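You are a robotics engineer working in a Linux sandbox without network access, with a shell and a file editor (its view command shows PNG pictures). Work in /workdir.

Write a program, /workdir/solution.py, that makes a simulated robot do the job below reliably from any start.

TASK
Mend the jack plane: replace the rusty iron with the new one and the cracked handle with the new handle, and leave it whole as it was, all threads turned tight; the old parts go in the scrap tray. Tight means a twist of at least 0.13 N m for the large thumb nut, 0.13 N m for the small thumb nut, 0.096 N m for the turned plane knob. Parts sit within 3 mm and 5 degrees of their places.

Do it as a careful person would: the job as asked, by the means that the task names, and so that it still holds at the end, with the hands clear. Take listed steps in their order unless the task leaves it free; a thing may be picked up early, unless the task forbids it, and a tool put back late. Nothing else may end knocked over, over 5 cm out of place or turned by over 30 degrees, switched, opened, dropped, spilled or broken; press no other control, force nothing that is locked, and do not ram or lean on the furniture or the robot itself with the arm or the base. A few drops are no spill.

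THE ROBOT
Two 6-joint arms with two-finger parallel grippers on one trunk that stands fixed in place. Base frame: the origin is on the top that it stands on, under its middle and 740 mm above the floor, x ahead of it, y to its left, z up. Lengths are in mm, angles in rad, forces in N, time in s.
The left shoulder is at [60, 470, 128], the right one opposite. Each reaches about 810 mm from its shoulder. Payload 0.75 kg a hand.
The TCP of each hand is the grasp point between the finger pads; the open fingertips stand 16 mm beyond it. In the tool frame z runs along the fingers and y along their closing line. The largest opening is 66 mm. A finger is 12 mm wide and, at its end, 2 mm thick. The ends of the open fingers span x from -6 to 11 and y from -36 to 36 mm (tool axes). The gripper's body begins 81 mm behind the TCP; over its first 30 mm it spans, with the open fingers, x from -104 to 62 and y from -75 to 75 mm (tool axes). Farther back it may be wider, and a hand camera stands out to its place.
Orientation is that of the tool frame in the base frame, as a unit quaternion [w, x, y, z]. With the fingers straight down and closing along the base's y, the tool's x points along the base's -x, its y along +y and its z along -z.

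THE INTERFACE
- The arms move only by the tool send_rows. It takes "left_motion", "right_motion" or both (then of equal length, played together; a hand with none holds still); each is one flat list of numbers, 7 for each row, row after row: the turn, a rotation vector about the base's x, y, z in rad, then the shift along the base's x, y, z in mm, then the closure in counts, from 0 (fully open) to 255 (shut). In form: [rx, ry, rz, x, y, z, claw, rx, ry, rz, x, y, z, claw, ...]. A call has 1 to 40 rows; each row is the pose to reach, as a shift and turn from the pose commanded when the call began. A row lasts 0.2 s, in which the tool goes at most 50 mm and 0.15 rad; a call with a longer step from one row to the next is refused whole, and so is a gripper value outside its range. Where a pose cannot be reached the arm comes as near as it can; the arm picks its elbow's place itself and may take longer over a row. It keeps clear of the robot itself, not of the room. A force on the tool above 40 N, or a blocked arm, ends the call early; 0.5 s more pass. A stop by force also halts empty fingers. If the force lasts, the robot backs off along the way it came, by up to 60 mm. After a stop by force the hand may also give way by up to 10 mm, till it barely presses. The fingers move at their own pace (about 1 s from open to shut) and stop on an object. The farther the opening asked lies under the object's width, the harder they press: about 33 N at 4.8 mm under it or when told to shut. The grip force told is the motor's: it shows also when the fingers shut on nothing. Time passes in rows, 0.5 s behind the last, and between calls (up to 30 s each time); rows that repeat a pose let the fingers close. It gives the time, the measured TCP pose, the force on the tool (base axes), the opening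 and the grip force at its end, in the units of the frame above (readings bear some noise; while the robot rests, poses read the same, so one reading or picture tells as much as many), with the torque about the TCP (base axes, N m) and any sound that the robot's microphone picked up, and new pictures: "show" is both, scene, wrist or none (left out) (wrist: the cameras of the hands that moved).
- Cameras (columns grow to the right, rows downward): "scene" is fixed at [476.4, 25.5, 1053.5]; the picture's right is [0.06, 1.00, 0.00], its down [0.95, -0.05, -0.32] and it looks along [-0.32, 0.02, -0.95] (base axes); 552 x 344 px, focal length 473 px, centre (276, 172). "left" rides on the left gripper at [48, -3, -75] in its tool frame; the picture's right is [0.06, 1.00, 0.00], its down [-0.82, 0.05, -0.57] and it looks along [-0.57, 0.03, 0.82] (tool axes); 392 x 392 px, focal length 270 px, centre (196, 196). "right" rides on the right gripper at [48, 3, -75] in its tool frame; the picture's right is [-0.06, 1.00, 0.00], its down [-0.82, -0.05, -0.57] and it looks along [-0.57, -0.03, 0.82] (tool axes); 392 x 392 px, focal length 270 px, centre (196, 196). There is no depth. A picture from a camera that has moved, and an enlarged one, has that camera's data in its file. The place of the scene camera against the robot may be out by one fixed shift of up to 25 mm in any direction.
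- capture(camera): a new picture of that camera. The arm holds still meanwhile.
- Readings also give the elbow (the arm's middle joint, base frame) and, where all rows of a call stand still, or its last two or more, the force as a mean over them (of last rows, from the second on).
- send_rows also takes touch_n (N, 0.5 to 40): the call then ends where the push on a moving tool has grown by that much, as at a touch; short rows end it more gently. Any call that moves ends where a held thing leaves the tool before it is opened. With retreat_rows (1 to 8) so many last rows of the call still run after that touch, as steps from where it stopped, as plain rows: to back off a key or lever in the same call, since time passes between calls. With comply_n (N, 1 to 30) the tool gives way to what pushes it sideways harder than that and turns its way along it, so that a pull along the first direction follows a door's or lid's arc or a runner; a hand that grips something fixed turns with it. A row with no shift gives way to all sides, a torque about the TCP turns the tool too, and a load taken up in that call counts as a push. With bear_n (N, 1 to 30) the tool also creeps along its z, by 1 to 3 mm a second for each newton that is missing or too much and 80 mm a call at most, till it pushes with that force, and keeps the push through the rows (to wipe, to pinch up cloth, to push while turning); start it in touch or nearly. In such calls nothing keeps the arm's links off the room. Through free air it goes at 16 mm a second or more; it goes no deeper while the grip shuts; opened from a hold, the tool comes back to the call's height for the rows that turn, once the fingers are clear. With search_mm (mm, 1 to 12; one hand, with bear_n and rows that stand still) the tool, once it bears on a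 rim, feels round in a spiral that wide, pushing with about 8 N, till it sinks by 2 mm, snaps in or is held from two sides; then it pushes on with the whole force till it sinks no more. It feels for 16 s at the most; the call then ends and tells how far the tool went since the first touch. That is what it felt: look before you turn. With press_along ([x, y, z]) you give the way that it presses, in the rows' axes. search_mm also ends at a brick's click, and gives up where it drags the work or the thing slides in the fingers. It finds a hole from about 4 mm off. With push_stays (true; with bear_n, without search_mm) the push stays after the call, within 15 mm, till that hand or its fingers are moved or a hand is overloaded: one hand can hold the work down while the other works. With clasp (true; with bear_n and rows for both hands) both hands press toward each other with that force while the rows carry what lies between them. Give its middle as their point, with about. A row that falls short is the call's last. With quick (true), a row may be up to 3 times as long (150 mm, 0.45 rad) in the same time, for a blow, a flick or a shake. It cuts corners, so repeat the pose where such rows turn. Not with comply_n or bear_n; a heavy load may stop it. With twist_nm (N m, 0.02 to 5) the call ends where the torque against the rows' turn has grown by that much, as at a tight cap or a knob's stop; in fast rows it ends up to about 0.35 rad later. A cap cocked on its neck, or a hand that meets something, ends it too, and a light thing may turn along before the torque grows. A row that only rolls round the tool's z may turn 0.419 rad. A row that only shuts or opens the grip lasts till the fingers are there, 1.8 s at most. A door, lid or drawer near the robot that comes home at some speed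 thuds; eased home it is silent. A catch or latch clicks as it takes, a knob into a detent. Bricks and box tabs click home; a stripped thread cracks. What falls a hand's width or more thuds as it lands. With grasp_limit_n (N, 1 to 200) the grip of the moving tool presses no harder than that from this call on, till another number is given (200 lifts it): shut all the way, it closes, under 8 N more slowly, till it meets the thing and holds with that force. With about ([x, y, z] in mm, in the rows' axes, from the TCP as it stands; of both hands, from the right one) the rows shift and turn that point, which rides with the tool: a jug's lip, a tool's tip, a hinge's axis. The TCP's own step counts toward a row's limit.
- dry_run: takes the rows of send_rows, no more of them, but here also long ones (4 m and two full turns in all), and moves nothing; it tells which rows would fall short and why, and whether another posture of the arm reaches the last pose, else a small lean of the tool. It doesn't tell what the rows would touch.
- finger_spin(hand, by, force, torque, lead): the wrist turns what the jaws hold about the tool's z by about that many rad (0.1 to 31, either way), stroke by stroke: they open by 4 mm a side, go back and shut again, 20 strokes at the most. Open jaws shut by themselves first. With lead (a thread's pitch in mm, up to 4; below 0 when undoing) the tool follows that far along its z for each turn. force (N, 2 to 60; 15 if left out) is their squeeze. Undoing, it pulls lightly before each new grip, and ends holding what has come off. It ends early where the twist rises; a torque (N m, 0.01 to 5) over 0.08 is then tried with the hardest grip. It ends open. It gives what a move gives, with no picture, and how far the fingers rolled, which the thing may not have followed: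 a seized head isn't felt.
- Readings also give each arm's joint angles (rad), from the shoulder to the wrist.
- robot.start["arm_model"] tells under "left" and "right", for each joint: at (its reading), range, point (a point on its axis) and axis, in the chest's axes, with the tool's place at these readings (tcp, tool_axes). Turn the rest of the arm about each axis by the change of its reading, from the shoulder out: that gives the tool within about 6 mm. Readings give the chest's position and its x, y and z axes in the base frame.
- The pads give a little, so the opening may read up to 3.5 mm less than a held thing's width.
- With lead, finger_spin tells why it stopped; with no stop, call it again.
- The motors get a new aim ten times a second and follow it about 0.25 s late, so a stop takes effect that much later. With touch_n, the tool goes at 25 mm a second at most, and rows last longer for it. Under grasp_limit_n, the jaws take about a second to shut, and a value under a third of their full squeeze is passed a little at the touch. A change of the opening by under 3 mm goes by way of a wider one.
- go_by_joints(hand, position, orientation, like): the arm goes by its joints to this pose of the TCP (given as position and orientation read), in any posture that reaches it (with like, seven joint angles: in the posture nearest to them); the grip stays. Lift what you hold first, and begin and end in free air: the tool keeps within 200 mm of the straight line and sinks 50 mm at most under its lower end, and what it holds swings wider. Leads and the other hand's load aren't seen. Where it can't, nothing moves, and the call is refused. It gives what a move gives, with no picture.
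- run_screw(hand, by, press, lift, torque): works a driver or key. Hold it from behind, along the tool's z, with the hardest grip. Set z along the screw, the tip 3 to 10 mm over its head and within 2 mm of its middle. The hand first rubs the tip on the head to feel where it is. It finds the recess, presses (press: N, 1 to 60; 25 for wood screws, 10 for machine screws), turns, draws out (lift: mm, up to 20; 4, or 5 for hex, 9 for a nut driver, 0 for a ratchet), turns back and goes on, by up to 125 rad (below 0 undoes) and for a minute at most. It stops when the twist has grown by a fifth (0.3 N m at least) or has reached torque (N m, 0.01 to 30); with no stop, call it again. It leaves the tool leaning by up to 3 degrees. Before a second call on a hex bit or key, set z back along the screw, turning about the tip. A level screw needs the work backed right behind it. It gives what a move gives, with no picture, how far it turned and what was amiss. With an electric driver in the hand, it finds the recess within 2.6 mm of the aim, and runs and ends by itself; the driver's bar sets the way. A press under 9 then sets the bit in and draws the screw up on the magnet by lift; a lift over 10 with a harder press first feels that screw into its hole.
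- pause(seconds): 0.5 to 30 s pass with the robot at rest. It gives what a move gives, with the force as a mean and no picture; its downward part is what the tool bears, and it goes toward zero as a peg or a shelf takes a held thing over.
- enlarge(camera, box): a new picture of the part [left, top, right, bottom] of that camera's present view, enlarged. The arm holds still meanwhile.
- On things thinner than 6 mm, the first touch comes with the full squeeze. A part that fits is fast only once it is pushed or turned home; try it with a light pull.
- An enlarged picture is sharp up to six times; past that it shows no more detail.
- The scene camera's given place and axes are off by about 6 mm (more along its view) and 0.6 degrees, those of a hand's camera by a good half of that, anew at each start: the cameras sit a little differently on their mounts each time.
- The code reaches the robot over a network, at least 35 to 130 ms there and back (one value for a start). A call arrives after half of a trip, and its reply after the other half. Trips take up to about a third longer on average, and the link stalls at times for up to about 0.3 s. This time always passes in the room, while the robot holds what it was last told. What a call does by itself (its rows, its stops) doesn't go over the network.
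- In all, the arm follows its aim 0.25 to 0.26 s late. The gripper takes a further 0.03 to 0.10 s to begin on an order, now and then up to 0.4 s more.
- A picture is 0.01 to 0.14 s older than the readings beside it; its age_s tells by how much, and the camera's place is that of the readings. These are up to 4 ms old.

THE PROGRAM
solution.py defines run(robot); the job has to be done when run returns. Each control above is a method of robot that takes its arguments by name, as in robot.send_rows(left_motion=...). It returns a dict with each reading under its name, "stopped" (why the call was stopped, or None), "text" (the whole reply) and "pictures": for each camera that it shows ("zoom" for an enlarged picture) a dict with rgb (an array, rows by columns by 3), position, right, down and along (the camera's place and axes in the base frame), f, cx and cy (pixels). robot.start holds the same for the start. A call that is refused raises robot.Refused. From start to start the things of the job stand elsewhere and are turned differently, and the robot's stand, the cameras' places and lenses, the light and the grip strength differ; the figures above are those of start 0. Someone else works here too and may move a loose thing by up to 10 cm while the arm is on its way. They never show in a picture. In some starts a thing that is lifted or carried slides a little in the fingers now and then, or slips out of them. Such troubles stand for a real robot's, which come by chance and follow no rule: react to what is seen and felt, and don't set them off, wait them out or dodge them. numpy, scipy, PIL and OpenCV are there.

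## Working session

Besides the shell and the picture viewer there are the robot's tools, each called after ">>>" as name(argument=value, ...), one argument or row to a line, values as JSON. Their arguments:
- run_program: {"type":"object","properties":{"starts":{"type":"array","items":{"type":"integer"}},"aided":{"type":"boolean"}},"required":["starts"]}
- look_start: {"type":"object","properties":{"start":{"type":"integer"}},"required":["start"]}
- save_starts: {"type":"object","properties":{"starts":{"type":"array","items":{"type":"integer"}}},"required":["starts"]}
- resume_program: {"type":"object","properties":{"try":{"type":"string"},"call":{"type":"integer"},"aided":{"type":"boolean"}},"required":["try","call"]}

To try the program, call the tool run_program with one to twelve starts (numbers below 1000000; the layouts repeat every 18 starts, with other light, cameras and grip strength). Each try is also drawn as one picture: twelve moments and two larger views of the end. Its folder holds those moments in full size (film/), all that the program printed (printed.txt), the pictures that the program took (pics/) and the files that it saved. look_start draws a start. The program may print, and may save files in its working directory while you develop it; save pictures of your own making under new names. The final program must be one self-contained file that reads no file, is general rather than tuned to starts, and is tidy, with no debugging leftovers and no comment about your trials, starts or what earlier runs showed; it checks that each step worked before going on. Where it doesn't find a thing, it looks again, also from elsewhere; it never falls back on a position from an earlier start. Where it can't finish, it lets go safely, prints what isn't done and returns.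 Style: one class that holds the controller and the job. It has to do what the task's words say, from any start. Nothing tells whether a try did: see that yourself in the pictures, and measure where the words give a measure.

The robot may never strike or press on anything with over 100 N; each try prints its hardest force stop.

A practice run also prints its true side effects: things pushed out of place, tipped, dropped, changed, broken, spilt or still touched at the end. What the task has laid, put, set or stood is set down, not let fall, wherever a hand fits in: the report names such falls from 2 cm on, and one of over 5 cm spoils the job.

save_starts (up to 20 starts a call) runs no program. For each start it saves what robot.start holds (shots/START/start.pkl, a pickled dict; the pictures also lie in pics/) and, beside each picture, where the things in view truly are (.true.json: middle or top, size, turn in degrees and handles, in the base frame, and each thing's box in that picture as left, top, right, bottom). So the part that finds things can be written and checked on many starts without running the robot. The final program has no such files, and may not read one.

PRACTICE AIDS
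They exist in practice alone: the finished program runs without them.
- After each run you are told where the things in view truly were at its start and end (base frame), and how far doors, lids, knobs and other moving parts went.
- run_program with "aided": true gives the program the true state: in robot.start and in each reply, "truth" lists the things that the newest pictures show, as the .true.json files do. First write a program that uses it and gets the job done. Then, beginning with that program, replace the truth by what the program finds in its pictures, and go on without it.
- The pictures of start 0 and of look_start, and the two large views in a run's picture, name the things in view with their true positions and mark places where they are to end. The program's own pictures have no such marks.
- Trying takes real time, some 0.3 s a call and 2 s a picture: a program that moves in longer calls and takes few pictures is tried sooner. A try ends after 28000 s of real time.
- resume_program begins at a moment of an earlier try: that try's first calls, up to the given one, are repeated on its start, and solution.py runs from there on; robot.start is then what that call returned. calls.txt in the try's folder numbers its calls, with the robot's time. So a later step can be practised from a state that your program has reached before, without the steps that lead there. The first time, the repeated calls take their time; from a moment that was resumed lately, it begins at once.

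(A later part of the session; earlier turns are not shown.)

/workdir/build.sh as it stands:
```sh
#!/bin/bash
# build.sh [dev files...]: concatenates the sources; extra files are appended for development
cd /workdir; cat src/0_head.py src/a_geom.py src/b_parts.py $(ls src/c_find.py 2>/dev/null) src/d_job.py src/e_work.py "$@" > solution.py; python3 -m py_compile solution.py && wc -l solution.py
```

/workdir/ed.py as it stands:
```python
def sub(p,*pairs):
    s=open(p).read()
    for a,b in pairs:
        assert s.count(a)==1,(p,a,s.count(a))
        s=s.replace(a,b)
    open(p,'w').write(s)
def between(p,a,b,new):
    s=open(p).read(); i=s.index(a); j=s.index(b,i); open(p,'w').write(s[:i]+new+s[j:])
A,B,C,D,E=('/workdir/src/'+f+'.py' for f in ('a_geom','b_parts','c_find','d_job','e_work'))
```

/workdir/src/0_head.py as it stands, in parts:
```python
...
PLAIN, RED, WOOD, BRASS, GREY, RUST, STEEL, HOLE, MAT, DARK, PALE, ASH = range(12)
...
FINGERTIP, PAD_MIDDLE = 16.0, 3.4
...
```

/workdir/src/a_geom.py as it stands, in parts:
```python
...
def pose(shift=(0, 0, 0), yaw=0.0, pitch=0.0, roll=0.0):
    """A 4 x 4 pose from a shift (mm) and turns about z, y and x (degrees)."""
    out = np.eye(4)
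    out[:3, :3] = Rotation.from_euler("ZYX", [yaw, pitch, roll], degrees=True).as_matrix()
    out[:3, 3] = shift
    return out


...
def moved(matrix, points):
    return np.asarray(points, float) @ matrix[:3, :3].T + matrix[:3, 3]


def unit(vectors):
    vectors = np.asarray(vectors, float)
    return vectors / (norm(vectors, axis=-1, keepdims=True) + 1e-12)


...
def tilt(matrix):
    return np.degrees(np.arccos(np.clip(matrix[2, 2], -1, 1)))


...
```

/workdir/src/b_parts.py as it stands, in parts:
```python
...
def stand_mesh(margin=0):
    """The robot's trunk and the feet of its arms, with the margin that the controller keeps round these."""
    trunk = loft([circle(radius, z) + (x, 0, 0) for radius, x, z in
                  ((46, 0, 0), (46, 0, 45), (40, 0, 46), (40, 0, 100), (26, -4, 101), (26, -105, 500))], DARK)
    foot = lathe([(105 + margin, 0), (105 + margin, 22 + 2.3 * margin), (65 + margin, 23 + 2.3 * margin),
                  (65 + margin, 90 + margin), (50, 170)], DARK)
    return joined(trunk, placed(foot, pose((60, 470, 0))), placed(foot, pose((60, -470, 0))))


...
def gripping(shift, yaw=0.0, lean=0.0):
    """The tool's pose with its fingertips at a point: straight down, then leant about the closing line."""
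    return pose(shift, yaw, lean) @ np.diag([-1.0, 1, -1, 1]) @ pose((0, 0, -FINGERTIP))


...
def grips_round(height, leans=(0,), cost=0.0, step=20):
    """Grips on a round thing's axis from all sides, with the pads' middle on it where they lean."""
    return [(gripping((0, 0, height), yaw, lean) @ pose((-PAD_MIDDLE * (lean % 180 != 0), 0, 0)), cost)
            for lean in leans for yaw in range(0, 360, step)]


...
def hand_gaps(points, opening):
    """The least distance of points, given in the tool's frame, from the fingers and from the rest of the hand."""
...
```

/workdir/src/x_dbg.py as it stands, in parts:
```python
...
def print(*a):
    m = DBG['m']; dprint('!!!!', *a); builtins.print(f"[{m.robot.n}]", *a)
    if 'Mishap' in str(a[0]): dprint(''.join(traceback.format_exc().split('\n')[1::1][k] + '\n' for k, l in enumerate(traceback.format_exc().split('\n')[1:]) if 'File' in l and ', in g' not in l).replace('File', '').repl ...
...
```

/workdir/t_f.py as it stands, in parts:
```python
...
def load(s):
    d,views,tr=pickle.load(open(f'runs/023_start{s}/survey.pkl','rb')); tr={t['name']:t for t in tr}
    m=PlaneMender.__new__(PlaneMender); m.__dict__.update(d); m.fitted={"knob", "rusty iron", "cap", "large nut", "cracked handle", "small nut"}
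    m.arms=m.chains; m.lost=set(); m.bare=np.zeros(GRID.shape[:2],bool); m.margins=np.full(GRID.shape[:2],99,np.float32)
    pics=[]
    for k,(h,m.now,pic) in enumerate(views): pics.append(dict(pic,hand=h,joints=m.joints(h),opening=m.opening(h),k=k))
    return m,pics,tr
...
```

```bash
cd /workdir && cat src/x_keep.py; cat /tmp/k.py; cat off.py; cat src/x_dbg.py
```

```text
def exp(m):
    rng = np.random.default_rng(1); out = []
    for hand in HANDS:
        m.play(hand, np.linspace(m.joints(hand), m.solve(hand, PARKED[hand]), 8)[1:]); m.anchor(hand)
        origin = forward(m.arms[hand], m.aims[hand])[0]; n = 0; s = np.sign(SHOULDERS[hand][1])
        while n < 160:
            az = rng.uniform(-40, 120) * s; z = rng.choice([3, 3, 3, 20, 50, 90]); lean = rng.choice([0, 0, 15, 30, 45, 45, 55])
            T = pose(yaw=az + rng.uniform(-110, 110)) @ pose(pitch=lean) @ gripping((0, 0, 0), rng.uniform(0, 360))
            a, b = (pose(moved(pose(yaw=az), (r, 0, z))) @ T for r in (200, 30))
            j = m.solve(hand, a)
            if j is None or m.line(hand, j, b, 20) is None: continue
            J = np.linspace(m.aims[hand], j, 9)[1:]
            rows = [np.r_[gap(origin, P), 100] for P in [forward(m.arms[hand], q)[0] for q in J] + [b]]
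            try: r = m.robot.dry_run(**{hand + '_motion': np.ravel(rows).tolist()})
            except m.robot.Refused as e: dprint('refused', e); continue
            n += 1; out.append((hand, a, b, r['text'])); dprint(hand, r['text'])
    pickle.dump(out, open('keep.pkl', 'wb'))
import sys,re; sys.path.insert(0,'/workdir')
from off import *
K=[]; free=[]
for h,a,b,t in pickle.load(open('/workdir/runs/039_start138/keep.pkl','rb')):
    x=re.search(r"short: row 9 \(row 9: the arm would meet the robot's body; short by (\S+) mm and (\S+) rad",t)
    if x and float(x.group(2))<0.03: K.append(pose(unit((a-b)[:3,3])*float(x.group(1)))@b)
    elif 'short' not in t: free.append(b)
K=np.array(K); pts=SKINS['stand']['points']
if __name__=='__main__':
    print(len(K),len(free))
    G=np.array([hand_gaps(moved(inv(T),pts),40) for T in K]); 
    c=np.minimum(G[:,0],G[:,1]-4); print(np.percentile(c,[0,5,25,50,75,95,100]))
    for T,g in sorted(zip(K,G),key=lambda x:-min(x[1][0],x[1][1]-4))[:25]:
        p=moved(inv(T),(0,0,100)); print(T[:3,3].round(),round(180-tilt(T)),g.round(),'post at',p.round())
exec(open('/workdir/solution.py').read().split('# ---- development only')[0])
import pickle, time, glob, dev
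np.set_printoptions(suppress=True, linewidth=200, precision=2)
GR = {name: [grip for grip in part["grips"] if passes(name, grip[0])] for name, part in PARTS.items()}
def state(run, k):
    k, n, d, g = pickle.load(open(f'/workdir/runs/{run}/state{k}.pkl', 'rb'))
    m = PlaneMender.__new__(PlaneMender); m.failures = Counter(); m.widths = {}; m.__dict__.update(d); m.grips = GR
    m.now = [r for r in pickle.load(open(f'/workdir/runs/{run}/log.pkl', 'rb')) if r[0] <= n and 'time' in r[3] and 'left_position' in r[3]][-1][3]
    return m
def shots(run):
    """(call, hand, reply, picture file) for each logged hand picture"""
    L = [(n, 'left' if 'left_motion' in kw else 'right', r) for n, k, kw, r in pickle.load(open(f'/workdir/runs/{run}/log.pkl', 'rb')) if kw.get('show') == 'wrist']
    fs = sorted((f for f in glob.glob(f'/workdir/runs/{run}/pics/*.png') if f.endswith(('left.png', 'right.png'))), key=lambda f: int(f.split('/')[-1].split('_')[0]))
    return [(*l, f) for l, f in zip(L, fs[-len(L):])]
def draw(c, mesh, view, cover=None, s=2, im=None, col=(0, 255, 255)):
    if im is None: im = cv2.resize(c['rgb'], None, fx=s, fy=s, interpolation=cv2.INTER_CUBIC)
    for u, v in (outline(c, mesh, view, cover, 3, 3000)['places'] + .5) * s - .5: cv2.circle(im, (int(u * 16), int(v * 16)), 12, col, -1, cv2.LINE_AA, 4)
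    return im
def fixarms(m, s):
    d = pickle.load(open(f'/workdir/runs/{s}/log.pkl', 'rb'))
    for h in HANDS:
        a = m.arms[h]
        if 'signs' not in a:
            g = np.sign([-a['axes'][0, 2], 1, 1, 1, 1, -a['axes'][5] @ a['tool'][:3, 2]]); a['signs'] = g; a['axes'] = a['axes'] * g[:, None]; a['at'] = a['at'] * g
            a['cross'] = np.cross(np.eye(3), a['axes'][:, None]); m.errors[h][:6] *= g
def why(m, hand, tool, opening, points, lift):
    j = m.solve(hand, tool)
    if j is None: return 'unreach'
    if m.solve(hand, pose((0, 0, lift)) @ tool, j) is None: return 'nolift'
    back = tool @ pose((0, 0, -70))
    r = [m.clearance(w, opening, points) for w in (tool, (tool + back) / 2, back, pose((0, 0, lift)) @ tool)]
    return f"room {np.round(r, 0)} back {m.solve(hand, back, j) is not None} tres {m.trespass(tool):.0f} j5 {j[5]:.1f} => {m.strain(hand, tool, opening, points, lift):.1f}"
import json
from PIL import Image
def pics(run, m, lo, hi):
    out = []; now = m.now
    for n, hand, r, f in shots(run):
        if lo <= n <= hi:
            m.now = r; j = json.load(open(f[:-4] + '.json')); j = j.get('camera', j)
            out.append(dict(rgb=np.array(Image.open(f).convert('RGB')), f=j['f'], cx=j['cx'], cy=j['cy'], hand=hand, joints=m.joints(hand), opening=m.opening(hand), truth=r.get('truth'), n=n))
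    m.now = now
    return out
def with_zoom(run, P):
    """adds the enlarged picture that followed each picture"""
    S = {n: f for n, h, r, f in shots(run)}
    for p in P:
        f = S[p['n']]; k = int(f.split('/')[-1].split('_')[0]); z = f'/workdir/runs/{run}/pics/{k + 1:03d}_zoom'
        if glob.glob(z + '.png'):
            j = json.load(open(z + '.json')); p['zoom'] = dict(rgb=np.array(Image.open(z + '.png').convert('RGB')), f=j['f'], cx=j['cx'], cy=j['cy'], hand=p['hand'], joints=p['joints'], opening=p['opening'])
    return P


# ---- development only
import pickle, time, traceback, builtins, base64
np.set_printoptions(suppress=True, linewidth=200, precision=2)
DBG = {"n": 0, "log": [], "m": None, "tag": "", "quiet": 0, "k": 0, "out": open('log.txt', 'w')}
def dprint(*a): builtins.print(*a, file=DBG['out'], flush=True)
def print(*a):
    m = DBG['m']; dprint('!!!!', *a); builtins.print(f"[{m.robot.n}]", *a)
    if 'Mishap' in str(a[0]): dprint(''.join(traceback.format_exc().split('\n')[1::1][k] + '\n' for k, l in enumerate(traceback.format_exc().split('\n')[1:]) if 'File' in l and ', in g' not in l).replace('File', '').replace('solution.py', ''))
def ddraw(c, mesh, view, cover, tag, s=2):
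    im = cv2.resize(np.ascontiguousarray(c['rgb']), None, fx=s, fy=s, interpolation=cv2.INTER_CUBIC)
    for u, v in (outline(c, mesh, view, cover, 3, 3000)['places'] + .5) * s - .5:
        cv2.circle(im, (int(u * 16), int(v * 16)), 12, (0, 255, 255), -1, cv2.LINE_AA, 4)
    cv2.putText(im, tag, (5, 18), 0, .6, (255, 255, 0), 2)
    cv2.imwrite(f"o{DBG['n']:03d}.jpg", im[..., ::-1]); DBG['n'] += 1
_best_fit = best_fit
def best_fit(picture, mesh, centre, spread, cover=None, starts=1):
    r = _best_fit(picture, mesh, centre, spread, cover, starts); d = step_of(inv(centre) @ r[0])
    if 'candidates' not in DBG['tag'] and 'tumbled' not in DBG['tag'] and 'poise' not in DBG['tag']:
        dprint(f"   fit o{DBG['n']:03d} {DBG['tag']} share {r[1]:.2f} step", np.degrees(d[:3]).round(1), d[3:].round(1))
        ddraw(picture, mesh, r[0], cover, f"{DBG['n']} {DBG['tag']} {r[1]:.2f}")
    return r
class Spy:
    def __init__(s, robot): s.r = robot; s.start = robot.start; s.Refused = robot.Refused; s.n = 0
    def __getattr__(s, k):
        f = getattr(s.r, k)
        def g(**kw):
            r = f(**kw); s.n += 1
            DBG['log'].append((s.n, k, {a: b for a, b in kw.items()}, {a: b for a, b in r.items() if a not in ('pictures',)}))
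            odd = [l for l in r.get('text', '').split('\n') if not l.startswith(('left_', 'right_', 'chest', 'time', 'left joints', 'right joints', 'truth', 'picture'))]
            if r.get('stopped') or k != 'dry_run' and any('heard' in l or 'leant' in l or 'press' in l or 'reach' in l for l in odd): dprint(f'  [{s.n}]', k, {a: b for a, b in kw.items() if 'motion' not in a}, 'STOP', ' / '.join(odd)[:300])
            return r
        return g
def wrap(name, show=lambda *a, **k: ''):
    f = getattr(PlaneMender, name)
    def g(self, *a, **k):
        DBG['tag'] = name + ' ' + ' '.join(x for x in a if isinstance(x, str))
        tag = DBG['tag']; n0 = self.robot.n
        r = f(self, *a, **k); DBG['tag'] = ''
        t = show(self, r, *a, **k)
        if t is not None: dprint(f"[{n0}-{self.robot.n} t{self.now['time']:.0f}]", tag, t)
        return r
    g.__name__ = name
    setattr(PlaneMender, name, g)
def _miss(self, r, hand, goal, *a, **k):
    g = gap(self.tool(hand), goal)
    return f"at {goal[:3, 3].round(0)} miss {np.degrees(g[:3]).round(1)} {g[3:].round(1)} F {self.now[hand + '_contact_force']} w {self.opening(hand)}"
def _pl(P): return f"{P[:3, 3].round(1)} y{heading(P):.1f} t{tilt(P):.1f}"
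TN = {'plane': 'jack plane', 'tray': 'scrap tray', 'new iron': 'new iron', 'new handle': 'new handle', 'cap': 'lever cap', 'large nut': 'large thumb nut', 'small nut': 'small thumb nut', 'rusty iron': 'rusty iron', 'cracked handle': 'cracked handle', 'knob': 'turned plane knob'}
def tru(m, *names):
    return ' | '.join(f"{t['name'][:9]} {t['centre']} {t['yaw']} {t['tilt']}".replace('.0', '') for t in m.now.get('truth', []) if 'centre' in t and t['name'] in [TN.get(n) for n in names])
for _n in ('settle', 'glide', 'travel'): wrap(_n, _miss)
wrap('thread', lambda m, r, hand, name, *a, **k: f"h {m.height(name):.1f} off {(inv(m.places['plane'] @ PARTS[name]['seat']) @ m.place_of(name))[:2, 3].round(1)} F {m.now[hand + '_contact_force']}")
for _n in ('confirm', 'inspect'): wrap(_n, lambda *a, **k: None)
wrap('candidates', lambda m, r, name, *a: ' ; '.join(_pl(c[0]) for c in r[:3]) + ' TRUE ' + tru(m, name))
wrap('study', lambda m, r, hand, name: f"{r} {_pl(m.place_of(name))} fitted {name in m.fitted} TRUE {tru(m, name)}")
wrap('gauge', lambda m, r, name, *a: 'None' if r is None else _pl(inv(m.places['plane'] @ PARTS[name]['seat']) @ r))
wrap('plan', lambda m, r, *a, **k: None if 'place' in k else 'None' if r is None else f"{r[0]} tool tilt {180 - tilt(m.place_of(a[0]) @ r[1]):.0f} -> {_pl(r[2])}")
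wrap('chart', lambda m, r, *a: cv2.imwrite('chart.png', np.uint8(np.clip(128 + m.margins, 0, 255) * (abs(m.margins) > 6))) and str([m.arms[h]['elbow room'] for h in HANDS]))
wrap('look', lambda m, r, hand, name: tru(m, name, DBG.get('part')) + (f" grip {np.degrees(turn_of(inv(DBG['g0']) @ m.held[hand][1])).round(1)} {m.held[hand][1][:3, 3].round(1)} h {m.height(m.held[hand][0]):.1f}" if hand in m.held else ''))
wrap('take', lambda m, r, hand, *a: DBG.update(g0=m.held[hand][1]) or str(m.held[hand][1][:3, 3]))
wrap('tug', lambda m, r, hand: f"{r} F {m.now[hand + '_contact_force']}")
wrap('close', lambda m, r, hand, *a: f"w {m.opening(hand)} G {m.now[hand + '_grasp_force']}")
wrap('roll', lambda m, r, hand, *a, **k: f"{r} j5 {m.joints(hand)[5]:.3f} lag {m.aims[hand][5] - m.joints(hand)[5]:.3f} Tz {m.now[hand + '_torque'][2]} F {m.now[hand + '_contact_force']} turns {m.turns.get(DBG.get('part'), 0):.2f}")
wrap('anchor', lambda m, r, hand: f"{m.tool(hand)[:3, 3]} F {m.now[hand + '_contact_force']}")
wrap('poise', lambda m, r, name, *a: f"{_pl(r)} {tru(m, name)}")
wrap('tumbled', lambda m, r, name, *a: ' ; '.join(_pl(c[0]) for c in r[:2]))
wrap('wrist_for', lambda m, r, *a: f"{r[0]} {r[1]:.1f} {r[2]:.1f}")
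def save(m, name):
    pickle.dump((DBG['k'], m.robot.n, {a: b for a, b in m.__dict__.items() if a not in ('robot', 'now', 'grips')} | ({'pictures': []} if DBG['k'] > 2 else {'pictures': [{a: b for a, b in p.items() if a not in ('soft', 'tones')} for p in m.pictures]}), DBG.get('g0')), open(name, 'wb'))
_attempt, _recover = PlaneMender.attempt, PlaneMender.recover
def attempt(m, step, name):
    k = DBG['k']
    if k < DBG.get('first', 0) or (k >= globals().get('LAST', 99) and step.__name__ != 'withdraw'): DBG['k'] += 1; return True
    save(m, f'state{k}.pkl'); DBG['part'] = name
    dprint(f'==== {k} {step.__name__} {name} call {m.robot.n} t {m.now["time"]} real {time.strftime("%X")}')
    if DBG.pop('recover', 0): m.recover(name)
    r = _attempt(m, step, name); DBG['k'] += 1
    return r
def recover(m, name, tries=1):
    save(m, f"state{DBG['k']}r{m.robot.n}.pkl"); dprint('---- recover', name, m.lost); _recover(m, name, tries)
PlaneMender.attempt, PlaneMender.recover = attempt, recover
def run(robot):
    if "STATE" in globals():
        m = PlaneMender.__new__(PlaneMender); m.robot = Spy(robot); m.now = robot.start
        DBG['first'], m.robot.n, d, DBG['g0'] = pickle.loads(base64.b64decode(STATE)); m.failures = Counter(); m.widths = {h: PARTS[n]["width"] - 1.5 for h, (n, _) in d["held"].items()}; m.__dict__.update(d); m.grips = {name: [grip for grip in part["grips"] if passes(name, grip[0])] for name, part in PARTS.items()}; DBG['recover'] = globals().get('RECOVER', 0)
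    else: m = PlaneMender(Spy(robot))
    DBG['m'] = m
    try:
        exp(m) if 'exp' in globals() else m.mend()
        if 'after' in globals(): after(m)
    except Exception: builtins.print(traceback.format_exc()[-1500:]); dprint(traceback.format_exc()); save(m, 'crash.pkl')
    pickle.dump(DBG['log'], open('log.pkl', 'wb'))
wrap('wring', lambda m, r, hand, *a: f"{r:.2f} j5 {m.joints(hand)[5]:.3f} F {m.now[hand + '_contact_force']} G {m.now[hand + '_grasp_force']} " + ' '.join(f"{x[3][hand + '_torque'][2]:.2f}" for x in DBG['log'][-18:]) + ' ' + tru(m, 'plane', DBG['part']))
```

```bash
cd /workdir && ./build.sh >/dev/null && cat > /tmp/k2.py <<'EOF'
exec(open('/tmp/k.py').read().split("if __name__")[0])
print(len(K),len(free))
# tip position radial vs height; lean
rows=[]
for T in K:
    tip=moved(T,(0,0,15)); r=norm(tip[:2]); 
    az=np.degrees(np.arctan2(T[1,3],T[0,3]))
    out=unit(np.r_[T[:2,3],0])
    rows.append((round(T[2,3]),round(norm(T[:2,3])),round(az),round(180-tilt(T)),*(T[:3,:3].T@out).round(2), *np.round(hand_gaps(moved(inv(T),pts),40))))
rows.sort(key=lambda r:r[1])
for r in rows[:70]: print(*r)
EOF
python3 /tmp/k2.py
```

```text
251 6
99 41 20 55 -0.89 -0.44 -0.08 -1.0 23.0
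101 42 -3 45 0.64 -0.66 -0.4 2.0 29.0
12 42 -83 55 0.86 0.5 0.0 -10.0 11.0
106 43 -57 0 0.95 -0.31 0.0 -11.0 -12.0
12 44 -63 55 0.89 -0.42 -0.19 -7.0 12.0
12 45 2 55 0.6 -0.4 -0.69 -2.0 43.0
104 47 48 30 -0.56 0.67 -0.48 0.0 29.0
14 47 -34 45 -0.77 -0.21 -0.6 -2.0 10.0
65 48 65 15 -0.9 0.35 -0.25 -2.0 -4.0
106 48 24 0 -0.92 0.4 0.0 -1.0 -12.0
105 49 14 15 0.81 0.58 -0.1 2.0 -13.0
101 49 7 45 0.4 -0.72 -0.56 2.0 46.0
99 50 29 55 -0.14 0.63 -0.77 6.0 66.0
106 50 19 0 -1.0 -0.06 0.0 5.0 -10.0
101 51 46 45 0.82 -0.36 -0.45 0.0 39.0
64 51 -11 30 -0.9 0.32 -0.3 -3.0 24.0
99 52 59 55 0.52 0.77 -0.36 1.0 53.0
29 52 -86 55 0.75 -0.35 -0.55 -2.0 16.0
106 53 -15 0 -0.8 0.6 0.0 -0.0 1.0
101 55 9 45 0.02 -0.82 -0.58 2.0 49.0
99 55 25 55 -0.56 0.45 -0.7 -2.0 67.0
17 55 6 30 0.85 0.18 -0.49 1.0 6.0
17 56 38 30 0.85 0.15 -0.5 2.0 7.0
104 56 12 30 -0.05 0.89 -0.46 -1.0 32.0
106 57 27 0 0.96 0.29 0.0 9.0 -10.0
14 58 20 45 -0.69 -0.16 -0.71 -2.0 25.0
106 58 -2 0 -0.75 -0.66 0.0 1.0 5.0
14 58 -21 45 0.71 -0.49 -0.5 -1.0 22.0
17 58 -70 30 -0.87 -0.25 -0.42 0.0 4.0
99 58 -50 55 0.69 0.49 -0.53 4.0 67.0
104 59 6 30 -0.28 0.85 -0.45 4.0 35.0
17 59 48 30 0.82 0.31 -0.47 3.0 4.0
59 59 -12 55 -0.57 0.17 -0.8 2.0 61.0
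66 59 20 0 -0.84 -0.54 0.0 -9.0 -2.0
65 59 -86 15 0.73 0.64 -0.23 -4.0 -4.0
59 60 118 55 0.52 -0.43 -0.74 -0.0 37.0
12 61 10 55 -0.6 -0.06 -0.79 1.0 40.0
14 61 -59 45 -0.66 0.29 -0.69 3.0 27.0
104 63 73 30 0.09 0.96 -0.27 4.0 22.0
105 63 -57 15 0.42 -0.9 -0.11 7.0 -1.0
31 64 83 45 0.89 -0.26 -0.38 7.0 27.0
59 64 -49 55 0.67 -0.01 -0.74 7.0 77.0
66 65 -4 0 -1.0 -0.03 0.0 11.0 -7.0
101 65 71 45 0.82 -0.57 -0.06 -4.0 -6.0
18 65 -1 15 -0.93 -0.28 -0.25 5.0 -2.0
14 65 -92 45 0.85 0.52 -0.1 2.0 6.0
106 65 23 0 0.43 -0.9 0.0 -3.0 -3.0
35 66 28 15 -0.99 0.16 -0.03 7.0 -7.0
14 66 -36 45 0.65 0.3 -0.7 4.0 49.0
35 66 -17 15 -0.92 0.29 -0.26 5.0 5.0
66 66 -68 0 -1.0 0.09 0.0 9.0 -6.0
64 67 -30 30 0.51 -0.76 -0.41 1.0 29.0
106 67 8 0 -0.5 -0.86 0.0 3.0 -3.0
14 68 99 45 -0.77 0.61 -0.19 -1.0 1.0
101 68 84 45 0.4 0.82 -0.41 3.0 29.0
59 69 18 55 -0.11 -0.61 -0.78 3.0 77.0
106 69 100 0 -0.61 0.8 0.0 4.0 -5.0
65 69 0 15 -0.86 0.48 -0.18 7.0 10.0
101 69 -53 45 -0.61 -0.68 -0.4 5.0 51.0
59 69 -6 55 -0.35 0.7 -0.62 2.0 63.0
17 69 -29 30 0.75 -0.49 -0.46 5.0 12.0
12 69 -115 55 0.43 -0.4 -0.81 5.0 62.0
106 70 4 0 -0.36 0.93 0.0 2.0 -6.0
12 70 -13 55 -0.73 0.12 -0.67 6.0 49.0
106 70 -12 0 0.24 -0.97 0.0 5.0 -6.0
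59 72 32 55 0.09 0.95 -0.31 5.0 49.0
99 72 79 55 0.12 -0.94 -0.32 6.0 67.0
106 72 35 0 0.33 0.94 0.0 5.0 -6.0
66 72 17 0 -0.7 0.72 0.0 -3.0 4.0
17 72 -21 30 -0.84 -0.35 -0.41 8.0 18.0
```

```bash
cd /workdir && cat >> /tmp/k2.py <<'EOF'
print()
rows.sort(key=lambda r:-min(r[-2],r[-1]-4))
for r in rows[:45]: print(*r)
EOF
python3 /tmp/k2.py | tail -46
```

```text
34 97 14 30 -0.15 0.86 -0.48 22.0 52.0
14 97 101 45 -0.09 -0.96 -0.26 21.0 26.0
34 94 95 30 -0.05 0.86 -0.5 20.0 41.0
14 101 -32 45 0.45 -0.87 -0.19 20.0 25.0
35 96 7 15 -0.15 0.95 -0.26 19.0 27.0
14 97 -2 45 -0.29 -0.94 -0.19 19.0 23.0
31 96 61 45 -0.41 0.87 -0.27 18.0 43.0
31 96 -10 45 -0.3 -0.87 -0.4 18.0 50.0
59 92 105 55 0.32 0.92 -0.22 17.0 25.0
14 92 32 45 -0.19 0.88 -0.43 17.0 43.0
14 111 58 45 -0.32 0.95 -0.0 17.0 27.0
17 89 67 30 0.49 0.73 -0.48 16.0 36.0
14 90 115 45 0.25 -0.67 -0.7 16.0 59.0
14 90 -77 45 -0.21 0.72 -0.66 16.0 57.0
31 91 -115 45 0.26 -0.87 -0.42 16.0 46.0
14 92 -16 45 0.2 -0.72 -0.66 16.0 59.0
14 92 -110 45 0.16 0.71 -0.69 16.0 61.0
17 94 85 30 -0.41 0.85 -0.33 16.0 30.0
31 98 -30 45 0.38 -0.91 -0.14 16.0 25.0
31 106 22 45 0.47 -0.88 0.03 16.0 23.0
14 85 36 45 0.57 0.62 -0.54 15.0 43.0
12 90 -61 55 -0.2 -0.87 -0.45 15.0 54.0
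14 90 -9 45 0.02 0.73 -0.68 15.0 57.0
14 91 10 45 0.27 -0.87 -0.4 15.0 42.0
31 92 -37 45 -0.23 0.7 -0.68 15.0 69.0
31 92 10 45 -0.54 -0.75 -0.37 15.0 43.0
12 93 -37 55 0.64 -0.71 -0.28 15.0 35.0
35 97 -45 15 0.2 -0.97 -0.16 15.0 19.0
59 82 -87 55 0.65 -0.57 -0.51 13.0 37.0
14 85 101 45 0.48 -0.57 -0.67 13.0 57.0
14 87 -5 45 0.26 0.67 -0.7 13.0 56.0
14 89 55 45 -0.38 0.62 -0.69 13.0 62.0
12 89 -29 55 -0.2 -0.74 -0.64 13.0 67.0
14 89 -55 45 0.32 0.66 -0.68 13.0 57.0
14 90 31 45 -0.31 0.73 -0.6 13.0 56.0
17 93 -60 30 -0.45 -0.85 -0.29 13.0 28.0
35 94 -45 15 -0.52 -0.83 -0.21 13.0 30.0
18 100 74 15 -0.5 0.85 -0.18 14.0 17.0
17 80 -97 30 0.65 0.6 -0.47 12.0 31.0
31 81 47 45 0.48 0.53 -0.7 12.0 67.0
31 84 73 45 0.63 0.7 -0.33 12.0 36.0
14 85 -5 45 -0.71 -0.52 -0.47 12.0 39.0
31 85 -35 45 -0.66 -0.48 -0.58 12.0 61.0
35 87 42 15 -0.7 0.67 -0.24 12.0 25.0
14 88 -22 45 0.43 -0.82 -0.38 12.0 45.0
```

```bash
cd /workdir && cat > /tmp/k3.py <<'EOF'
exec(open('/tmp/k.py').read().split("if __name__")[0])
for o in (40,55,66):
    G=np.array([hand_gaps(moved(inv(T),pts),o) for T in K]); c=np.minimum(G[:,0],G[:,1]-4); print(o,np.percentile(c,[0,5,25,50,75,95,100]).round(1))
# real stops
import glob
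for f in sorted(glob.glob('/workdir/runs/038_*/log.pkl')):
    L=pickle.load(open(f,'rb'))
    for n,k,kw,r in L:
        t=r.get('text','')
        if 'out of reach' in t or "robot's body" in t:
            h='left' if 'left_motion' in kw else 'right'
            q=r[h+'_orientation']; T=pose(r[h+'_position']); T[:3,:3]=Rotation.from_quat([*q[1:],q[0]]).as_matrix()
            print(f[-20:-8],n,h,T[:3,3].round(),round(180-tilt(T)),r[h+'_gripper_width'],np.round(hand_gaps(moved(inv(T),pts),r[h+'_gripper_width'])),np.round(hand_gaps(moved(inv(T),pts),66)),[l for l in t.split('\n') if 'reach' in l][0][:150])
EOF
python3 /tmp/k3.py | cut -c1-260 | head -50
```

```text
40 [-17.2 -13.3  -5.    0.1   7.8  16.   22. ]
55 [-17.2 -13.3  -5.1  -0.6   6.6  12.3  15.1]
66 [-17.2 -13.3  -5.7  -1.4   5.3   9.8  12.5]
038_start139 425 right [84.  4. 31.] 42 43.2 [ 8. 40.] [ 4. 40.] right hand out of reach, approached as far as the arm can: row 2 (row 2: the arm would meet the robot's body; short by 9.0 mm and 0.017 rad)
038_start139 515 right [79. 10. 30.] 42 43.1 [ 6. 44.] [ 3. 44.] right hand out of reach, approached as far as the arm can: row 3 (row 3: the arm would meet the robot's body; short by 9.0 mm and 0.0 rad)
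038_start139 594 left [67. 60. 29.] 45 42.4 [11. 31.] [ 3. 31.] left hand out of reach, approached as far as the arm can: row 5 (row 5: the arm would meet the robot's body; short by 4.0 mm and 0.0 rad)
038_start139 630 left [69. 57. 25.] 45 42.6 [12. 30.] [ 3. 30.] left hand out of reach, approached as far as the arm can: row 6 (row 6: the arm would meet the robot's body; short by 7.0 mm and 0.0 rad)
038_start139 666 left [66. 62. 32.] 45 42.8 [12. 28.] [ 3. 28.] left hand out of reach, approached as far as the arm can: row 5 (row 5: the arm would meet the robot's body; short by 6.0 mm and 0.0 rad)
038_start156 203 right [ 20. -83.  35.] 45 43.0 [13. 50.] [13. 50.] right hand out of reach, approached as far as the arm can: row 2 (row 2: the arm would meet the robot's body; short by 7.0 mm and 0.0 rad)
038_start156 235 right [ 26. -71.  51.] 15 43.2 [13. 10.] [13. 10.] right hand out of reach, approached as far as the arm can: row 1 (row 1: the arm would meet the robot's body; short by 3.0 mm and 0.0 rad)
038_start156 331 right [ 26. -76.  23.] 45 42.7 [14. 40.] [ 6. 40.] right hand out of reach, approached as far as the arm can: row 5 (row 5: the arm would meet the robot's body; short by 7.0 mm and 0.0 rad)
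```

```bash
cd /workdir && grep -nE "^(====|!!!!|---- )|plan |take |heard" runs/038_start139/log.txt | cut -c1-210 | head -70
```

```text
1:==== 0 survey None call 0 t 0.0 real 02:28:13
15:[41-41 t93] candidates plane [183.8  68.9 -15. ] y106.9 t4.3 ; [160.8  89.2   4.7] y104.9 t1.9 ; [157.9  86.3   2.2] y105.1 t1.4 TRUE jack plan [164, 83, 54] 107 0
36:[41-48 t145] study right plane True [169.7  86.    0.1] y106.7 t0.1 fitted False TRUE jack plan [164, 83, 54] 107 0
44:[48-57 t173] study left plane True [169.3  86.    0.1] y106.7 t0.1 fitted False TRUE jack plan [164, 83, 54] 107 0
64:==== 1 stand_up new handle call 74 t 237.9 real 02:32:15
65:==== 2 locate new iron call 74 t 237.9 real 02:32:15
80:==== 3 set_aside large nut call 81 t 263.5 real 02:32:42
84:[84-85 t277] look left plane jack plan [164, 83, 54] 107 0 | large thu [168, 67, 50] 107 0
88:[86-87 t280] look left plane jack plan [164, 83, 54] 107 0 | large thu [168, 67, 50] 107 0
91:[88-89 t284] look left plane jack plan [164, 83, 54] 107 0 | large thu [168, 67, 50] 107 0
97:[96-97 t300] look left plane jack plan [164, 83, 54] 107 0 | large thu [168, 67, 51] 79 0
103:[101-102 t311] look left plane jack plan [164, 83, 54] 107 0 | large thu [168, 67, 52] 51 0
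109:[106-107 t323] look left plane jack plan [163, 83, 54] 107 0 | large thu [168, 67, 53] 22 0
115:[112-113 t336] look left plane jack plan [163, 83, 54] 107 0 | large thu [168, 67, 53] -7 0
121:[117-118 t348] look left plane jack plan [164, 83, 54] 107 0 | large thu [168, 67, 54] -37 0
129:[124-125 t364] look left plane jack plan [163, 86, 54] 107 0 | large thu [167, 70, 55] -67 0
136:[130-130 t374] take left large nut [-0.72 -0.22 18.46]
140:[131-132 t376] look left plane jack plan [163, 85, 54] 107 0 | large thu [166, 69, 81] -97 1 grip [0.2 0.  0. ] [-0.8 -0.1 18. ] h 31.8
141:[132-132 t376] plan large nut None
142:[132-132 t376] plan large nut left tool tilt 1 -> [260. 105.   0.] y-90.0 t0.0
151:==== 4 drop large nut call 141 t 399.6 real 02:34:28
152:[141-141 t400] plan large nut left tool tilt 0 -> [260. 105.   0.] y-45.0 t0.0
170:[157-157 t438] take left large nut [ 0.67 -0.   19.57]
177:==== 5 again large nut call 163 t 449.3 real 02:35:04
178:---- recover large nut {'large nut'}
208:[188-188 t503] plan large nut None
209:[188-188 t503] plan large nut None
210:[188-188 t503] plan large nut None
211:[188-188 t503] plan large nut left tool tilt 24 -> [220. 180.  15.] y45.0 t90.0
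227:[200-200 t538] take left large nut [13.27 -1.52 18.33]
229:!!!! Mishap: the left arm stopped in row 6 (left hand): the held thing left the tool; the commanded pose is now the measured one.
243:---- recover large nut set()
267:[224-224 t597] plan large nut None
268:[224-224 t597] plan large nut None
269:[224-224 t597] plan large nut None
270:[224-224 t597] plan large nut right tool tilt 25 -> [280.  30.  15.] y-90.0 t90.0
289:[238-238 t639] take right large nut [12.02 -1.86 16.85]
296:!!!! Mishap: the right arm stopped in row 23 (right hand): the held thing left the tool; the commanded pose is now the measured one.
309:---- recover large nut set()
314:[250-250 t669] candidates plane [170.6  88.2  -0.5] y106.9 t0.2 TRUE jack plan [163, 85, 54] 107 0
322:[250-257 t686] study left plane True [172.1  87.1  -0. ] y106.7 t0.0 fitted False TRUE jack plan [163, 85, 54] 107 0
342:[274-274 t728] plan large nut None
343:[274-274 t728] plan large nut None
344:[274-274 t728] plan large nut None
345:[274-274 t728] plan large nut left tool tilt 0 -> [260. 205.  15.] y-90.0 t90.0
361:[286-286 t760] take left large nut [10.43 -2.53 19.36]
363:!!!! Mishap: the left arm stopped in row 6 (left hand): the held thing left the tool; the commanded pose is now the measured one.
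377:---- recover large nut set()
381:[293-293 t773] candidates plane [176.9  88.    0.6] y107.4 t0.2 TRUE jack plan [163, 85, 54] 107 0
389:[293-300 t790] study left plane True [174.2  88.8   0. ] y107.2 t0.0 fitted False TRUE jack plan [163, 85, 54] 107 0
420:[327-327 t859] plan large nut None
421:[327-327 t859] plan large nut None
422:[327-327 t859] plan large nut None
423:[327-327 t859] plan large nut left tool tilt 45 -> [260. 205.  15.] y-90.0 t90.0
436:[340-340 t888] take left large nut [ 8.28  0.2  10.54]
449:[352-352 t911] plan large nut None
450:[352-352 t911] plan large nut left tool tilt 45 -> [240. 205.   0.] y-90.0 t0.0
466:[367-367 t948] take left large nut [ 9.29  0.54 21.69]
480:==== 6 drop large nut call 380 t 976.2 real 02:41:45
481:[380-380 t976] plan large nut left tool tilt 0 -> [240. 205.   0.] y-135.0 t0.0
499:[394-394 t1008] take left large nut [ 1.31  0.   20.4 ]
506:==== 7 again large nut call 400 t 1020.4 real 02:42:18
507:---- recover large nut {'large nut'}
523:[413-413 t1042] plan large nut None
524:[413-413 t1042] plan large nut None
525:[413-413 t1042] plan large nut None
526:[413-413 t1042] plan large nut right tool tilt 45 -> [  40. -170.   15.] y0.0 t90.0
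539:!!!! Mishap: the right arm fell short of its way.
552:---- recover large nut set()
557:[431-431 t1108] candidates plane [173.   90.5   1.6] y107.2 t0.5 TRUE jack plan [163, 85, 54] 107 0
```

```bash
cd /workdir && cat src/x_nuts.py src/x_drop.py; grep -nE "^(====|!!!!|---- )|plan |take |heard" runs/038_start159/log.txt | cut -c1-210 | head -40
```

```text
def toss(m, name, rng):
    hand, grip, _ = m.plan(name, m.spots(name, m.place_of(name)[:2, 3], resting(name)[0]))
    m.pick(hand, name, grip)
    for _ in range(50):
        at = m.places['plane'] @ pose((rng.uniform(-150, 150), rng.normal(0, 35), 0))
        goal = pose((*at[:2, 3], rng.uniform(70, 130)), heading(m.place_of(name))) @ PARTS[name]['lying'] @ inv(m.held[hand][1])
        if m.solve(hand, goal) is not None and m.clearance(goal, 60, m.obstacles(), m.held[hand]) > 12: break
    m.travel(hand, goal); m.set_opening(hand, m.opening(hand) + 8)
    dprint('TOSSED', name, m.place_of(name)[:3, 3].round()); m.lose(hand)
def exp(m):
    rng = np.random.default_rng(int(abs(sum(m.robot.start['pictures']['scene']['position'])) * 100))
    def again(name):
        if m.lost: m.recover(name, 1)
        m.set_aside(name)
    def drop(name): toss(m, name, rng)
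    ok = m.attempt(m.survey, None) and m.attempt(m.stand_up, 'new handle') and m.attempt(m.locate, 'new iron')
    for name in ('large nut', 'small nut'):
        ok = ok and m.attempt(m.set_aside, name)
        for _ in range(3): ok = ok and m.attempt(drop, name) and m.attempt(again, name)
        ok = ok and m.attempt(m.screw_on, name)
    print('OK' if ok else 'FAILED')


_send = PlaneMender.send
def send(m, hand, aims, **o):
    if 'rng' not in DBG: DBG['rng'] = np.random.default_rng(int(abs(sum(m.robot.start['pictures']['scene']['position'])) * 100)); DBG['drops'] = []
    rng = DBG['rng']
    if hand in m.held and len(aims) > 14 and not o and m.held[hand][0] not in DBG['drops'] and len(DBG['drops']) < DROPS and not m.on_bolt(m.held[hand][0]) and norm((m.tool(hand, aims[-1]) - m.tool(hand))[:2, 3]) > 40 and rng.random() < CHANCE:
        k = rng.integers(4, min(len(aims) - 4, 18) if rng.random() < 0.7 else len(aims) - 4); name = m.held[hand][0]; DBG['drops'].append(name)
        origin = forward(m.arms[hand], m.aims[hand])[0]; w = 255 * (1 - (m.opening(hand) + 8) / 66)
        if k > 34: _send(m, hand, aims[:k - 10]); aims = aims[k - 10:]; k = 10; origin = forward(m.arms[hand], m.aims[hand])[0]
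        rows = [np.r_[gap(origin, forward(m.arms[hand], a)[0]), 255 if i < k - 2 else w] for i, a in enumerate(aims[:k + 3])]
        m.now = m.robot.send_rows(**{hand + '_motion': np.ravel(rows).tolist()}); m.aims[hand] = aims[k + 2]
        _send(m, hand, [m.aims[hand]])
        raise RuntimeError(f"INJECTED drop of {name} from {m.place_of(name)[:3, 3].round()}")
    return _send(m, hand, aims, **o)
PlaneMender.send = send
DROPS, CHANCE = 4, 0.4
1:==== 0 survey None call 0 t 0.0 real 02:28:12
15:[41-41 t92] candidates plane [128.4  68.7   6.5] y80.3 t3.6 ; [138.8 100.   -1. ] y79.0 t0.8 ; [127.4  71.8   8.8] y80.8 t3.5 TRUE jack plan [139, 92, 54] 78 0
38:[41-48 t140] study right plane True [138.7  94.3   0. ] y78.7 t0.1 fitted False TRUE jack plan [139, 92, 54] 78 0
46:[48-56 t167] study left plane True [138.6  94.8   0. ] y78.6 t0.1 fitted False TRUE jack plan [139, 92, 54] 78 0
65:==== 1 stand_up new handle call 74 t 234.7 real 02:32:17
66:[74-74 t235] plan new handle None
67:[74-74 t235] plan new handle None
68:[74-74 t235] plan new handle left tool tilt 8 -> [ 20. 180.   0.] y45.0 t0.0
81:[89-89 t262] take left new handle [ 31.23 -10.72  29.62]
94:==== 2 locate new iron call 102 t 290.6 real 02:33:01
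121:==== 3 set_aside large nut call 135 t 397.9 real 02:34:02
125:[138-139 t418] look left plane jack plan [139, 92, 54] 78 0 | large thu [136, 76, 50] 79 0
129:[140-141 t421] look left plane jack plan [139, 92, 54] 78 0 | large thu [136, 76, 50] 79 0
132:[142-143 t425] look left plane jack plan [139, 92, 54] 78 0 | large thu [136, 76, 50] 79 0
138:[150-151 t440] look left plane jack plan [139, 92, 54] 78 0 | large thu [136, 76, 51] 50 0
144:[156-157 t453] look left plane jack plan [139, 92, 54] 78 0 | large thu [136, 76, 52] 21 0
150:[162-163 t466] look left plane jack plan [140, 91, 54] 78 0 | large thu [136, 76, 53] -6 0
156:[168-169 t480] look left plane jack plan [140, 91, 54] 78 0 | large thu [136, 76, 53] -34 0
162:[174-175 t493] look left plane jack plan [140, 91, 54] 78 0 | large thu [136, 76, 54] -61 0
170:[181-182 t508] look left plane jack plan [139, 93, 54] 79 0 | large thu [136, 78, 55] -85 0
177:[188-188 t519] take left large nut [-0.04 -0.06 19.4 ]
181:[189-190 t522] look left plane jack plan [139, 93, 54] 79 0 | large thu [136, 80, 79] -112 1 grip [ 0. -0.  0.] [-0.1 -0.  18.7] h 29.6
182:[190-190 t522] plan large nut None
183:[190-190 t522] plan large nut left tool tilt 1 -> [220.  55.   0.] y180.0 t0.0
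192:==== 4 drop large nut call 199 t 551.0 real 02:36:03
193:[199-199 t551] plan large nut left tool tilt 0 -> [220.  55.   0.] y0.0 t0.0
211:[214-214 t584] take left large nut [ 0.8  -0.   17.96]
218:==== 5 again large nut call 220 t 597.5 real 02:36:36
219:---- recover large nut {'large nut'}
235:==== 6 drop large nut call 233 t 621.0 real 02:37:00
236:[233-233 t621] plan large nut left tool tilt 0 -> [ 80. 255.   0.] y180.0 t0.0
252:[247-247 t661] take left large nut [-1.07  0.   18.39]
259:==== 7 again large nut call 253 t 672.5 real 02:37:30
260:---- recover large nut {'large nut'}
276:[266-266 t696] plan large nut None
277:[266-266 t696] plan large nut None
278:[266-266 t696] plan large nut None
279:[266-266 t696] plan large nut None
280:[266-266 t696] plan large nut None
281:[266-266 t696] plan large nut None
```

```bash
cd /workdir && sed -n 192,232p runs/038_start139/log.txt | cut -c1-230; sed -n 354,364p runs/038_start139/log.txt | cut -c1-230
```

```text
[176-177 t484] travel left at [203. 122. 216.] miss [0.1 0.2 0.2] [ 1.1 -0.2 -0.7] F [0.5, -2.1, 0.2] w 66.1
   fit o052 confirm large nut share 0.00 step [0. 0. 0.] [0. 0. 0.]
[175-178 t485] study left large nut False [152.7 121.8  14.9] y-57.3 t87.8 fitted False TRUE large thu [145, 131, 30] -29 117
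[178-178 t485] tumbled large nut [155.2 128.5  25.1] y25.1 t57.7 ; [151.  141.4  32.1] y-148.7 t112.9
   fit o053 confirm large nut share 1.00 step [-0.5 -2.   0.7] [ 1.8 -0.4  0.2]
[179-180 t491] travel left at [205. 128. 216.] miss [-0.1  0.1  0.1] [0.4 0.1 0.6] F [0.3, 0.0, -1.5] w 66.1
   fit o054 confirm large nut share 0.98 step [ 1.4 -0.7 -0. ] [1.  0.2 0. ]
[182-183 t496] travel left at [176. 165. 186.] miss [0.1 0.2 0.2] [ 0.3 -0.2 -0.5] F [-0.1, -0.8, 0.0] w 66.1
   fit o055 confirm large nut share 0.86 step [ 0.7 -0.7 -0.5] [-1.1 -0.2 -1. ]
[185-186 t502] travel left at [136. 160. 166.] miss [-0.  -0.  -0.3] [ 0.1 -1.3  0. ] F [0.4, -1.3, -0.7] w 66.1
   fit o056 confirm large nut share 0.69 step [ 0.1 -0.1  1.4] [-0.6 -0.5  0.3]
[188-188 t503] poise large nut [151.  142.4  34.5] y-72.8 t115.1 large thu [145, 131, 30] -29 117
   fit o057 confirm large nut share 0.86 step [0.5 0.3 0.1] [ 1.3 -0.7  0.8]
   fit o058 confirm large nut share 0.81 step [ 0.2  0.9 -0.1] [-0.6  0.6  0.1]
   fit o059 confirm large nut share 0.61 step [ 0.2  0.2 -0. ] [-0.9  0.7  0.3]
[178-188 t503] study left large nut True [151.1 142.3  34.6] y-72.7 t114.0 fitted False TRUE large thu [145, 131, 30] -29 117
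[188-188 t503] plan large nut None
[188-188 t503] plan large nut None
[188-188 t503] plan large nut None
[188-188 t503] plan large nut left tool tilt 24 -> [220. 180.  15.] y45.0 t90.0
[189-191 t520] travel left at [162. 107.  90.] miss [ 0.1  0.2 -0.2] [-1.1 -1.  -1.4] F [0.1, -0.6, 0.3] w 43.2
   fit o060 confirm large nut share 0.75 step [-1.  -0.4 -0.1] [-0.3  1.6  1.8]
[191-192 t520] look left large nut large thu [145, 131, 30] -29 117
[192-193 t529] travel left at [164.  98. 108.] miss [0.1 0.  0.1] [-0.1  0.8  0.2] F [-0.8, 1.5, -1.0] w 43.2
   fit o061 confirm large nut share 0.79 step [-0.2 -0.1  0.1] [ 2.1 -0.7 -0.3]
[193-194 t529] look left large nut large thu [145, 131, 30] -29 117
[194-195 t531] glide left at [160. 111.  76.] miss [-0.3  0.  -0.4] [ 0.1 -0.2  1.7] F [-0.3, 1.9, -0.5] w 43.2
[195-195 t531] settle left at [160. 111.  76.] miss [-0.3  0.  -0.4] [ 0.1 -0.2  1.7] F [-0.3, 1.9, -0.5] w 43.2
   fit o062 confirm large nut share 0.89 step [-0.1 -0.  -0. ] [ 1.1  0.5 -0.2]
[195-196 t532] look left large nut large thu [145, 131, 30] -29 117
[196-197 t534] glide left at [156. 124.  44.] miss [ 0.1  0.  -0.1] [-0.4  0.5  0. ] F [1.1, -2.6, -0.2] w 43.2
   fit o063 confirm large nut share 0.71 step [-0.3  0.3  0.1] [ 0.3  0.7 -0.1]
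[197-198 t535] look left large nut large thu [145, 131, 30] -29 117
[198-199 t536] settle left at [155. 124.  44.] miss [-0.1 -0.4  0. ] [-0.5  0.5  0.8] F [0.1, 2.1, -0.4] w 43.2
[199-200 t538] close left large nut w 25.7 G 33.2
[200-200 t538] take left large nut [13.27 -1.52 18.33]
  [201] send_rows {} STOP stopped in row 6 (left hand): the held thing left the tool; the commanded pose is now the measured one
!!!! Mishap: the left arm stopped in row 6 (left hand): the held thing left the tool; the commanded pose is now the measured one.
   "", line 1988, in attempt
   "", line 2131, in again
   "", line 1890, in set_aside
   fit o093 confirm large nut share 0.87 step [-0.1  0.1 -0.1] [0.6 0.2 0.5]
[281-282 t754] look left large nut large thu [236, 263, 15] 109 90
[282-283 t757] glide left at [240. 266.  31.] miss [ 0.1  0.4 -0.5] [-1.5  0.8 -2.3] F [0.6, -0.1, -0.1] w 42.9
   fit o094 confirm large nut share 0.78 step [-0.1  0.1 -0.1] [-0.6 -0.   1. ]
[283-284 t757] look left large nut large thu [236, 263, 15] 109 90
[284-285 t759] settle left at [239. 265.  31.] miss [-0.  -0.2  0.2] [-0.5  0.1 -1.2] F [-0.6, 0.9, -1.6] w 42.9
[285-286 t760] close left large nut w 26.0 G 33.1
[286-286 t760] take left large nut [10.43 -2.53 19.36]
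  [287] send_rows {} STOP stopped in row 6 (left hand): the held thing left the tool; the commanded pose is now the measured one
!!!! Mishap: the left arm stopped in row 6 (left hand): the held thing left the tool; the commanded pose is now the measured one.
   "", line 1988, in attempt
```

```bash
cd /workdir && python3 - <<'EOF'
from ed import *
sub(B,
('''    """Grips on a round thing's axis from all sides, with the pads' middle on it where they lean."""
    return [(gripping((0, 0, height), yaw, lean) @ pose((-PAD_MIDDLE * (lean % 180 != 0), 0, 0)), cost)
            for lean in leans for yaw in range(0, 360, step)]''',
'''    """Grips on a round thing's axis from all sides; where they lean, the pads' middle is on it and the tips past it."""
    return [(gripping((0, 0, height), yaw, lean)
             @ pose((-PAD_MIDDLE * (lean % 180 != 0), 0, 6 * np.sin(np.radians(lean)) ** 2)), cost)
            for lean in leans for yaw in range(0, 360, step)]'''),
('''((46, 0, 0), (46, 0, 45), (40, 0, 46), (40, 0, 100), (26, -4, 101), (26, -105, 500))], DARK)''',
'''((46 + margin / 2, 0, 0), (46 + margin / 2, 0, 45), (40, 0, 52), (40, 0, 100), (26, -4, 101),
                   (26, -105, 500))], DARK)'''))
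EOF
./build.sh && python3 /tmp/k3.py | cut -c1-80; sed -n 260,277p runs/038_start159/log.txt | cut -c1-200; ls runs/038_start159/*.pkl
```

```text
2024 solution.py
40 [-18.2 -12.8  -6.2  -1.3   4.1   9.1  11.8]
55 [-18.2 -12.8  -5.9  -2.1   1.6   4.5   6.2]
66 [-18.2 -12.8  -6.2  -3.    0.    2.2   4.7]
038_start139 425 right [84.  4. 31.] 42 43.2 [-1. 41.] [-2. 41.] right hand out 
038_start139 515 right [79. 10. 30.] 42 43.1 [-3. 41.] [-3. 41.] right hand out 
038_start139 594 left [67. 60. 29.] 45 42.4 [ 3. 30.] [-4. 30.] left hand out of
038_start139 630 left [69. 57. 25.] 45 42.6 [ 3. 29.] [-5. 29.] left hand out of
038_start139 666 left [66. 62. 32.] 45 42.8 [ 3. 27.] [-5. 27.] left hand out of
038_start156 203 right [ 20. -83.  35.] 45 43.0 [ 5. 51.] [ 2. 51.] right hand o
038_start156 235 right [ 26. -71.  51.] 15 43.2 [ 3. 11.] [ 3. 11.] right hand o
038_start156 331 right [ 26. -76.  23.] 45 42.7 [-0. 40.] [ 2. 40.] right hand o
---- recover large nut {'large nut'}
[254-255 t677] travel left at [166. 128. 296.] miss [-0.   0.1  0.1] [-0.1 -1.2  1. ] F [0.7, -0.5, -0.7] w 66.1
[256-256 t678] candidates large nut [87.3 97.1 -0.8] y-150.2 t2.1 ; [84.7 96.9 12.4] y-0.1 t178.7 ; [84.8 96.8 12.2] y179.8 t178.6 TRUE large thu [89, 94, 7] -177 180
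   fit o069 confirm large nut share 0.95 step [ 0.9 -0.5  0.1] [0.  0.7 1.3]
[257-258 t682] travel left at [131. 122. 216.] miss [0.1 0.2 0.1] [ 0.5  0.8 -1.1] F [-0.1, -1.6, 1.2] w 66.1
   fit o070 confirm large nut share 0.83 step [-2.  -1.2 -0.2] [ 1.1 -1.6 -3.4]
[260-261 t688] travel left at [125.  76. 186.] miss [-0.  -0.1  0.2] [-0.4  0.6  0.7] F [0.1, -1.2, -0.4] w 66.1
   fit o071 confirm large nut share 0.87 step [-0.4  1.7  1.3] [-0.6 -0.5  0.1]
[263-264 t696] travel left at [ 88. 135. 166.] miss [0.3 0.2 0.1] [-0.5  0.7 -0.2] F [-0.2, -1.5, -0.2] w 66.1
   fit o072 confirm large nut share 0.91 step [ 0.8 -1.5 -0.5] [-0.2  0.3  0.7]
[266-266 t696] poise large nut [86.5 96.6 15.3] y50.4 t177.3 large thu [89, 94, 7] -177 180
   fit o073 confirm large nut share 0.80 step [-0.3 -0.1  0. ] [-0.4  0.1  1.3]
   fit o074 confirm large nut share 0.78 step [-0.2 -0.   0.1] [ 0.  -0.7  1.2]
   fit o075 confirm large nut share 0.88 step [ 0.  -0.1  0.1] [ 0.2  0.6 -0.8]
   fit o076 confirm large nut share 0.91 step [-0.   0.  -0.1] [-0.1  0.3 -0. ]
[256-266 t696] study left large nut True [86.4 96.4 13.6] y50.3 t180.0 fitted False TRUE large thu [89, 94, 7] -177 180
[266-266 t696] plan large nut None
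[266-266 t696] plan large nut None
runs/038_start159/log.pkl
runs/038_start159/state0.pkl
runs/038_start159/state1.pkl
runs/038_start159/state2.pkl
runs/038_start159/state3.pkl
runs/038_start159/state4.pkl
runs/038_start159/state5.pkl
runs/038_start159/state5r220.pkl
runs/038_start159/state6.pkl
runs/038_start159/state7.pkl
runs/038_start159/state7r253.pkl
runs/038_start159/state7r266.pkl
runs/038_start159/state7r289.pkl
runs/038_start159/state7r312.pkl
runs/038_start159/state7r335.pkl
runs/038_start159/state7r358.pkl
runs/038_start159/state7r386.pkl
```

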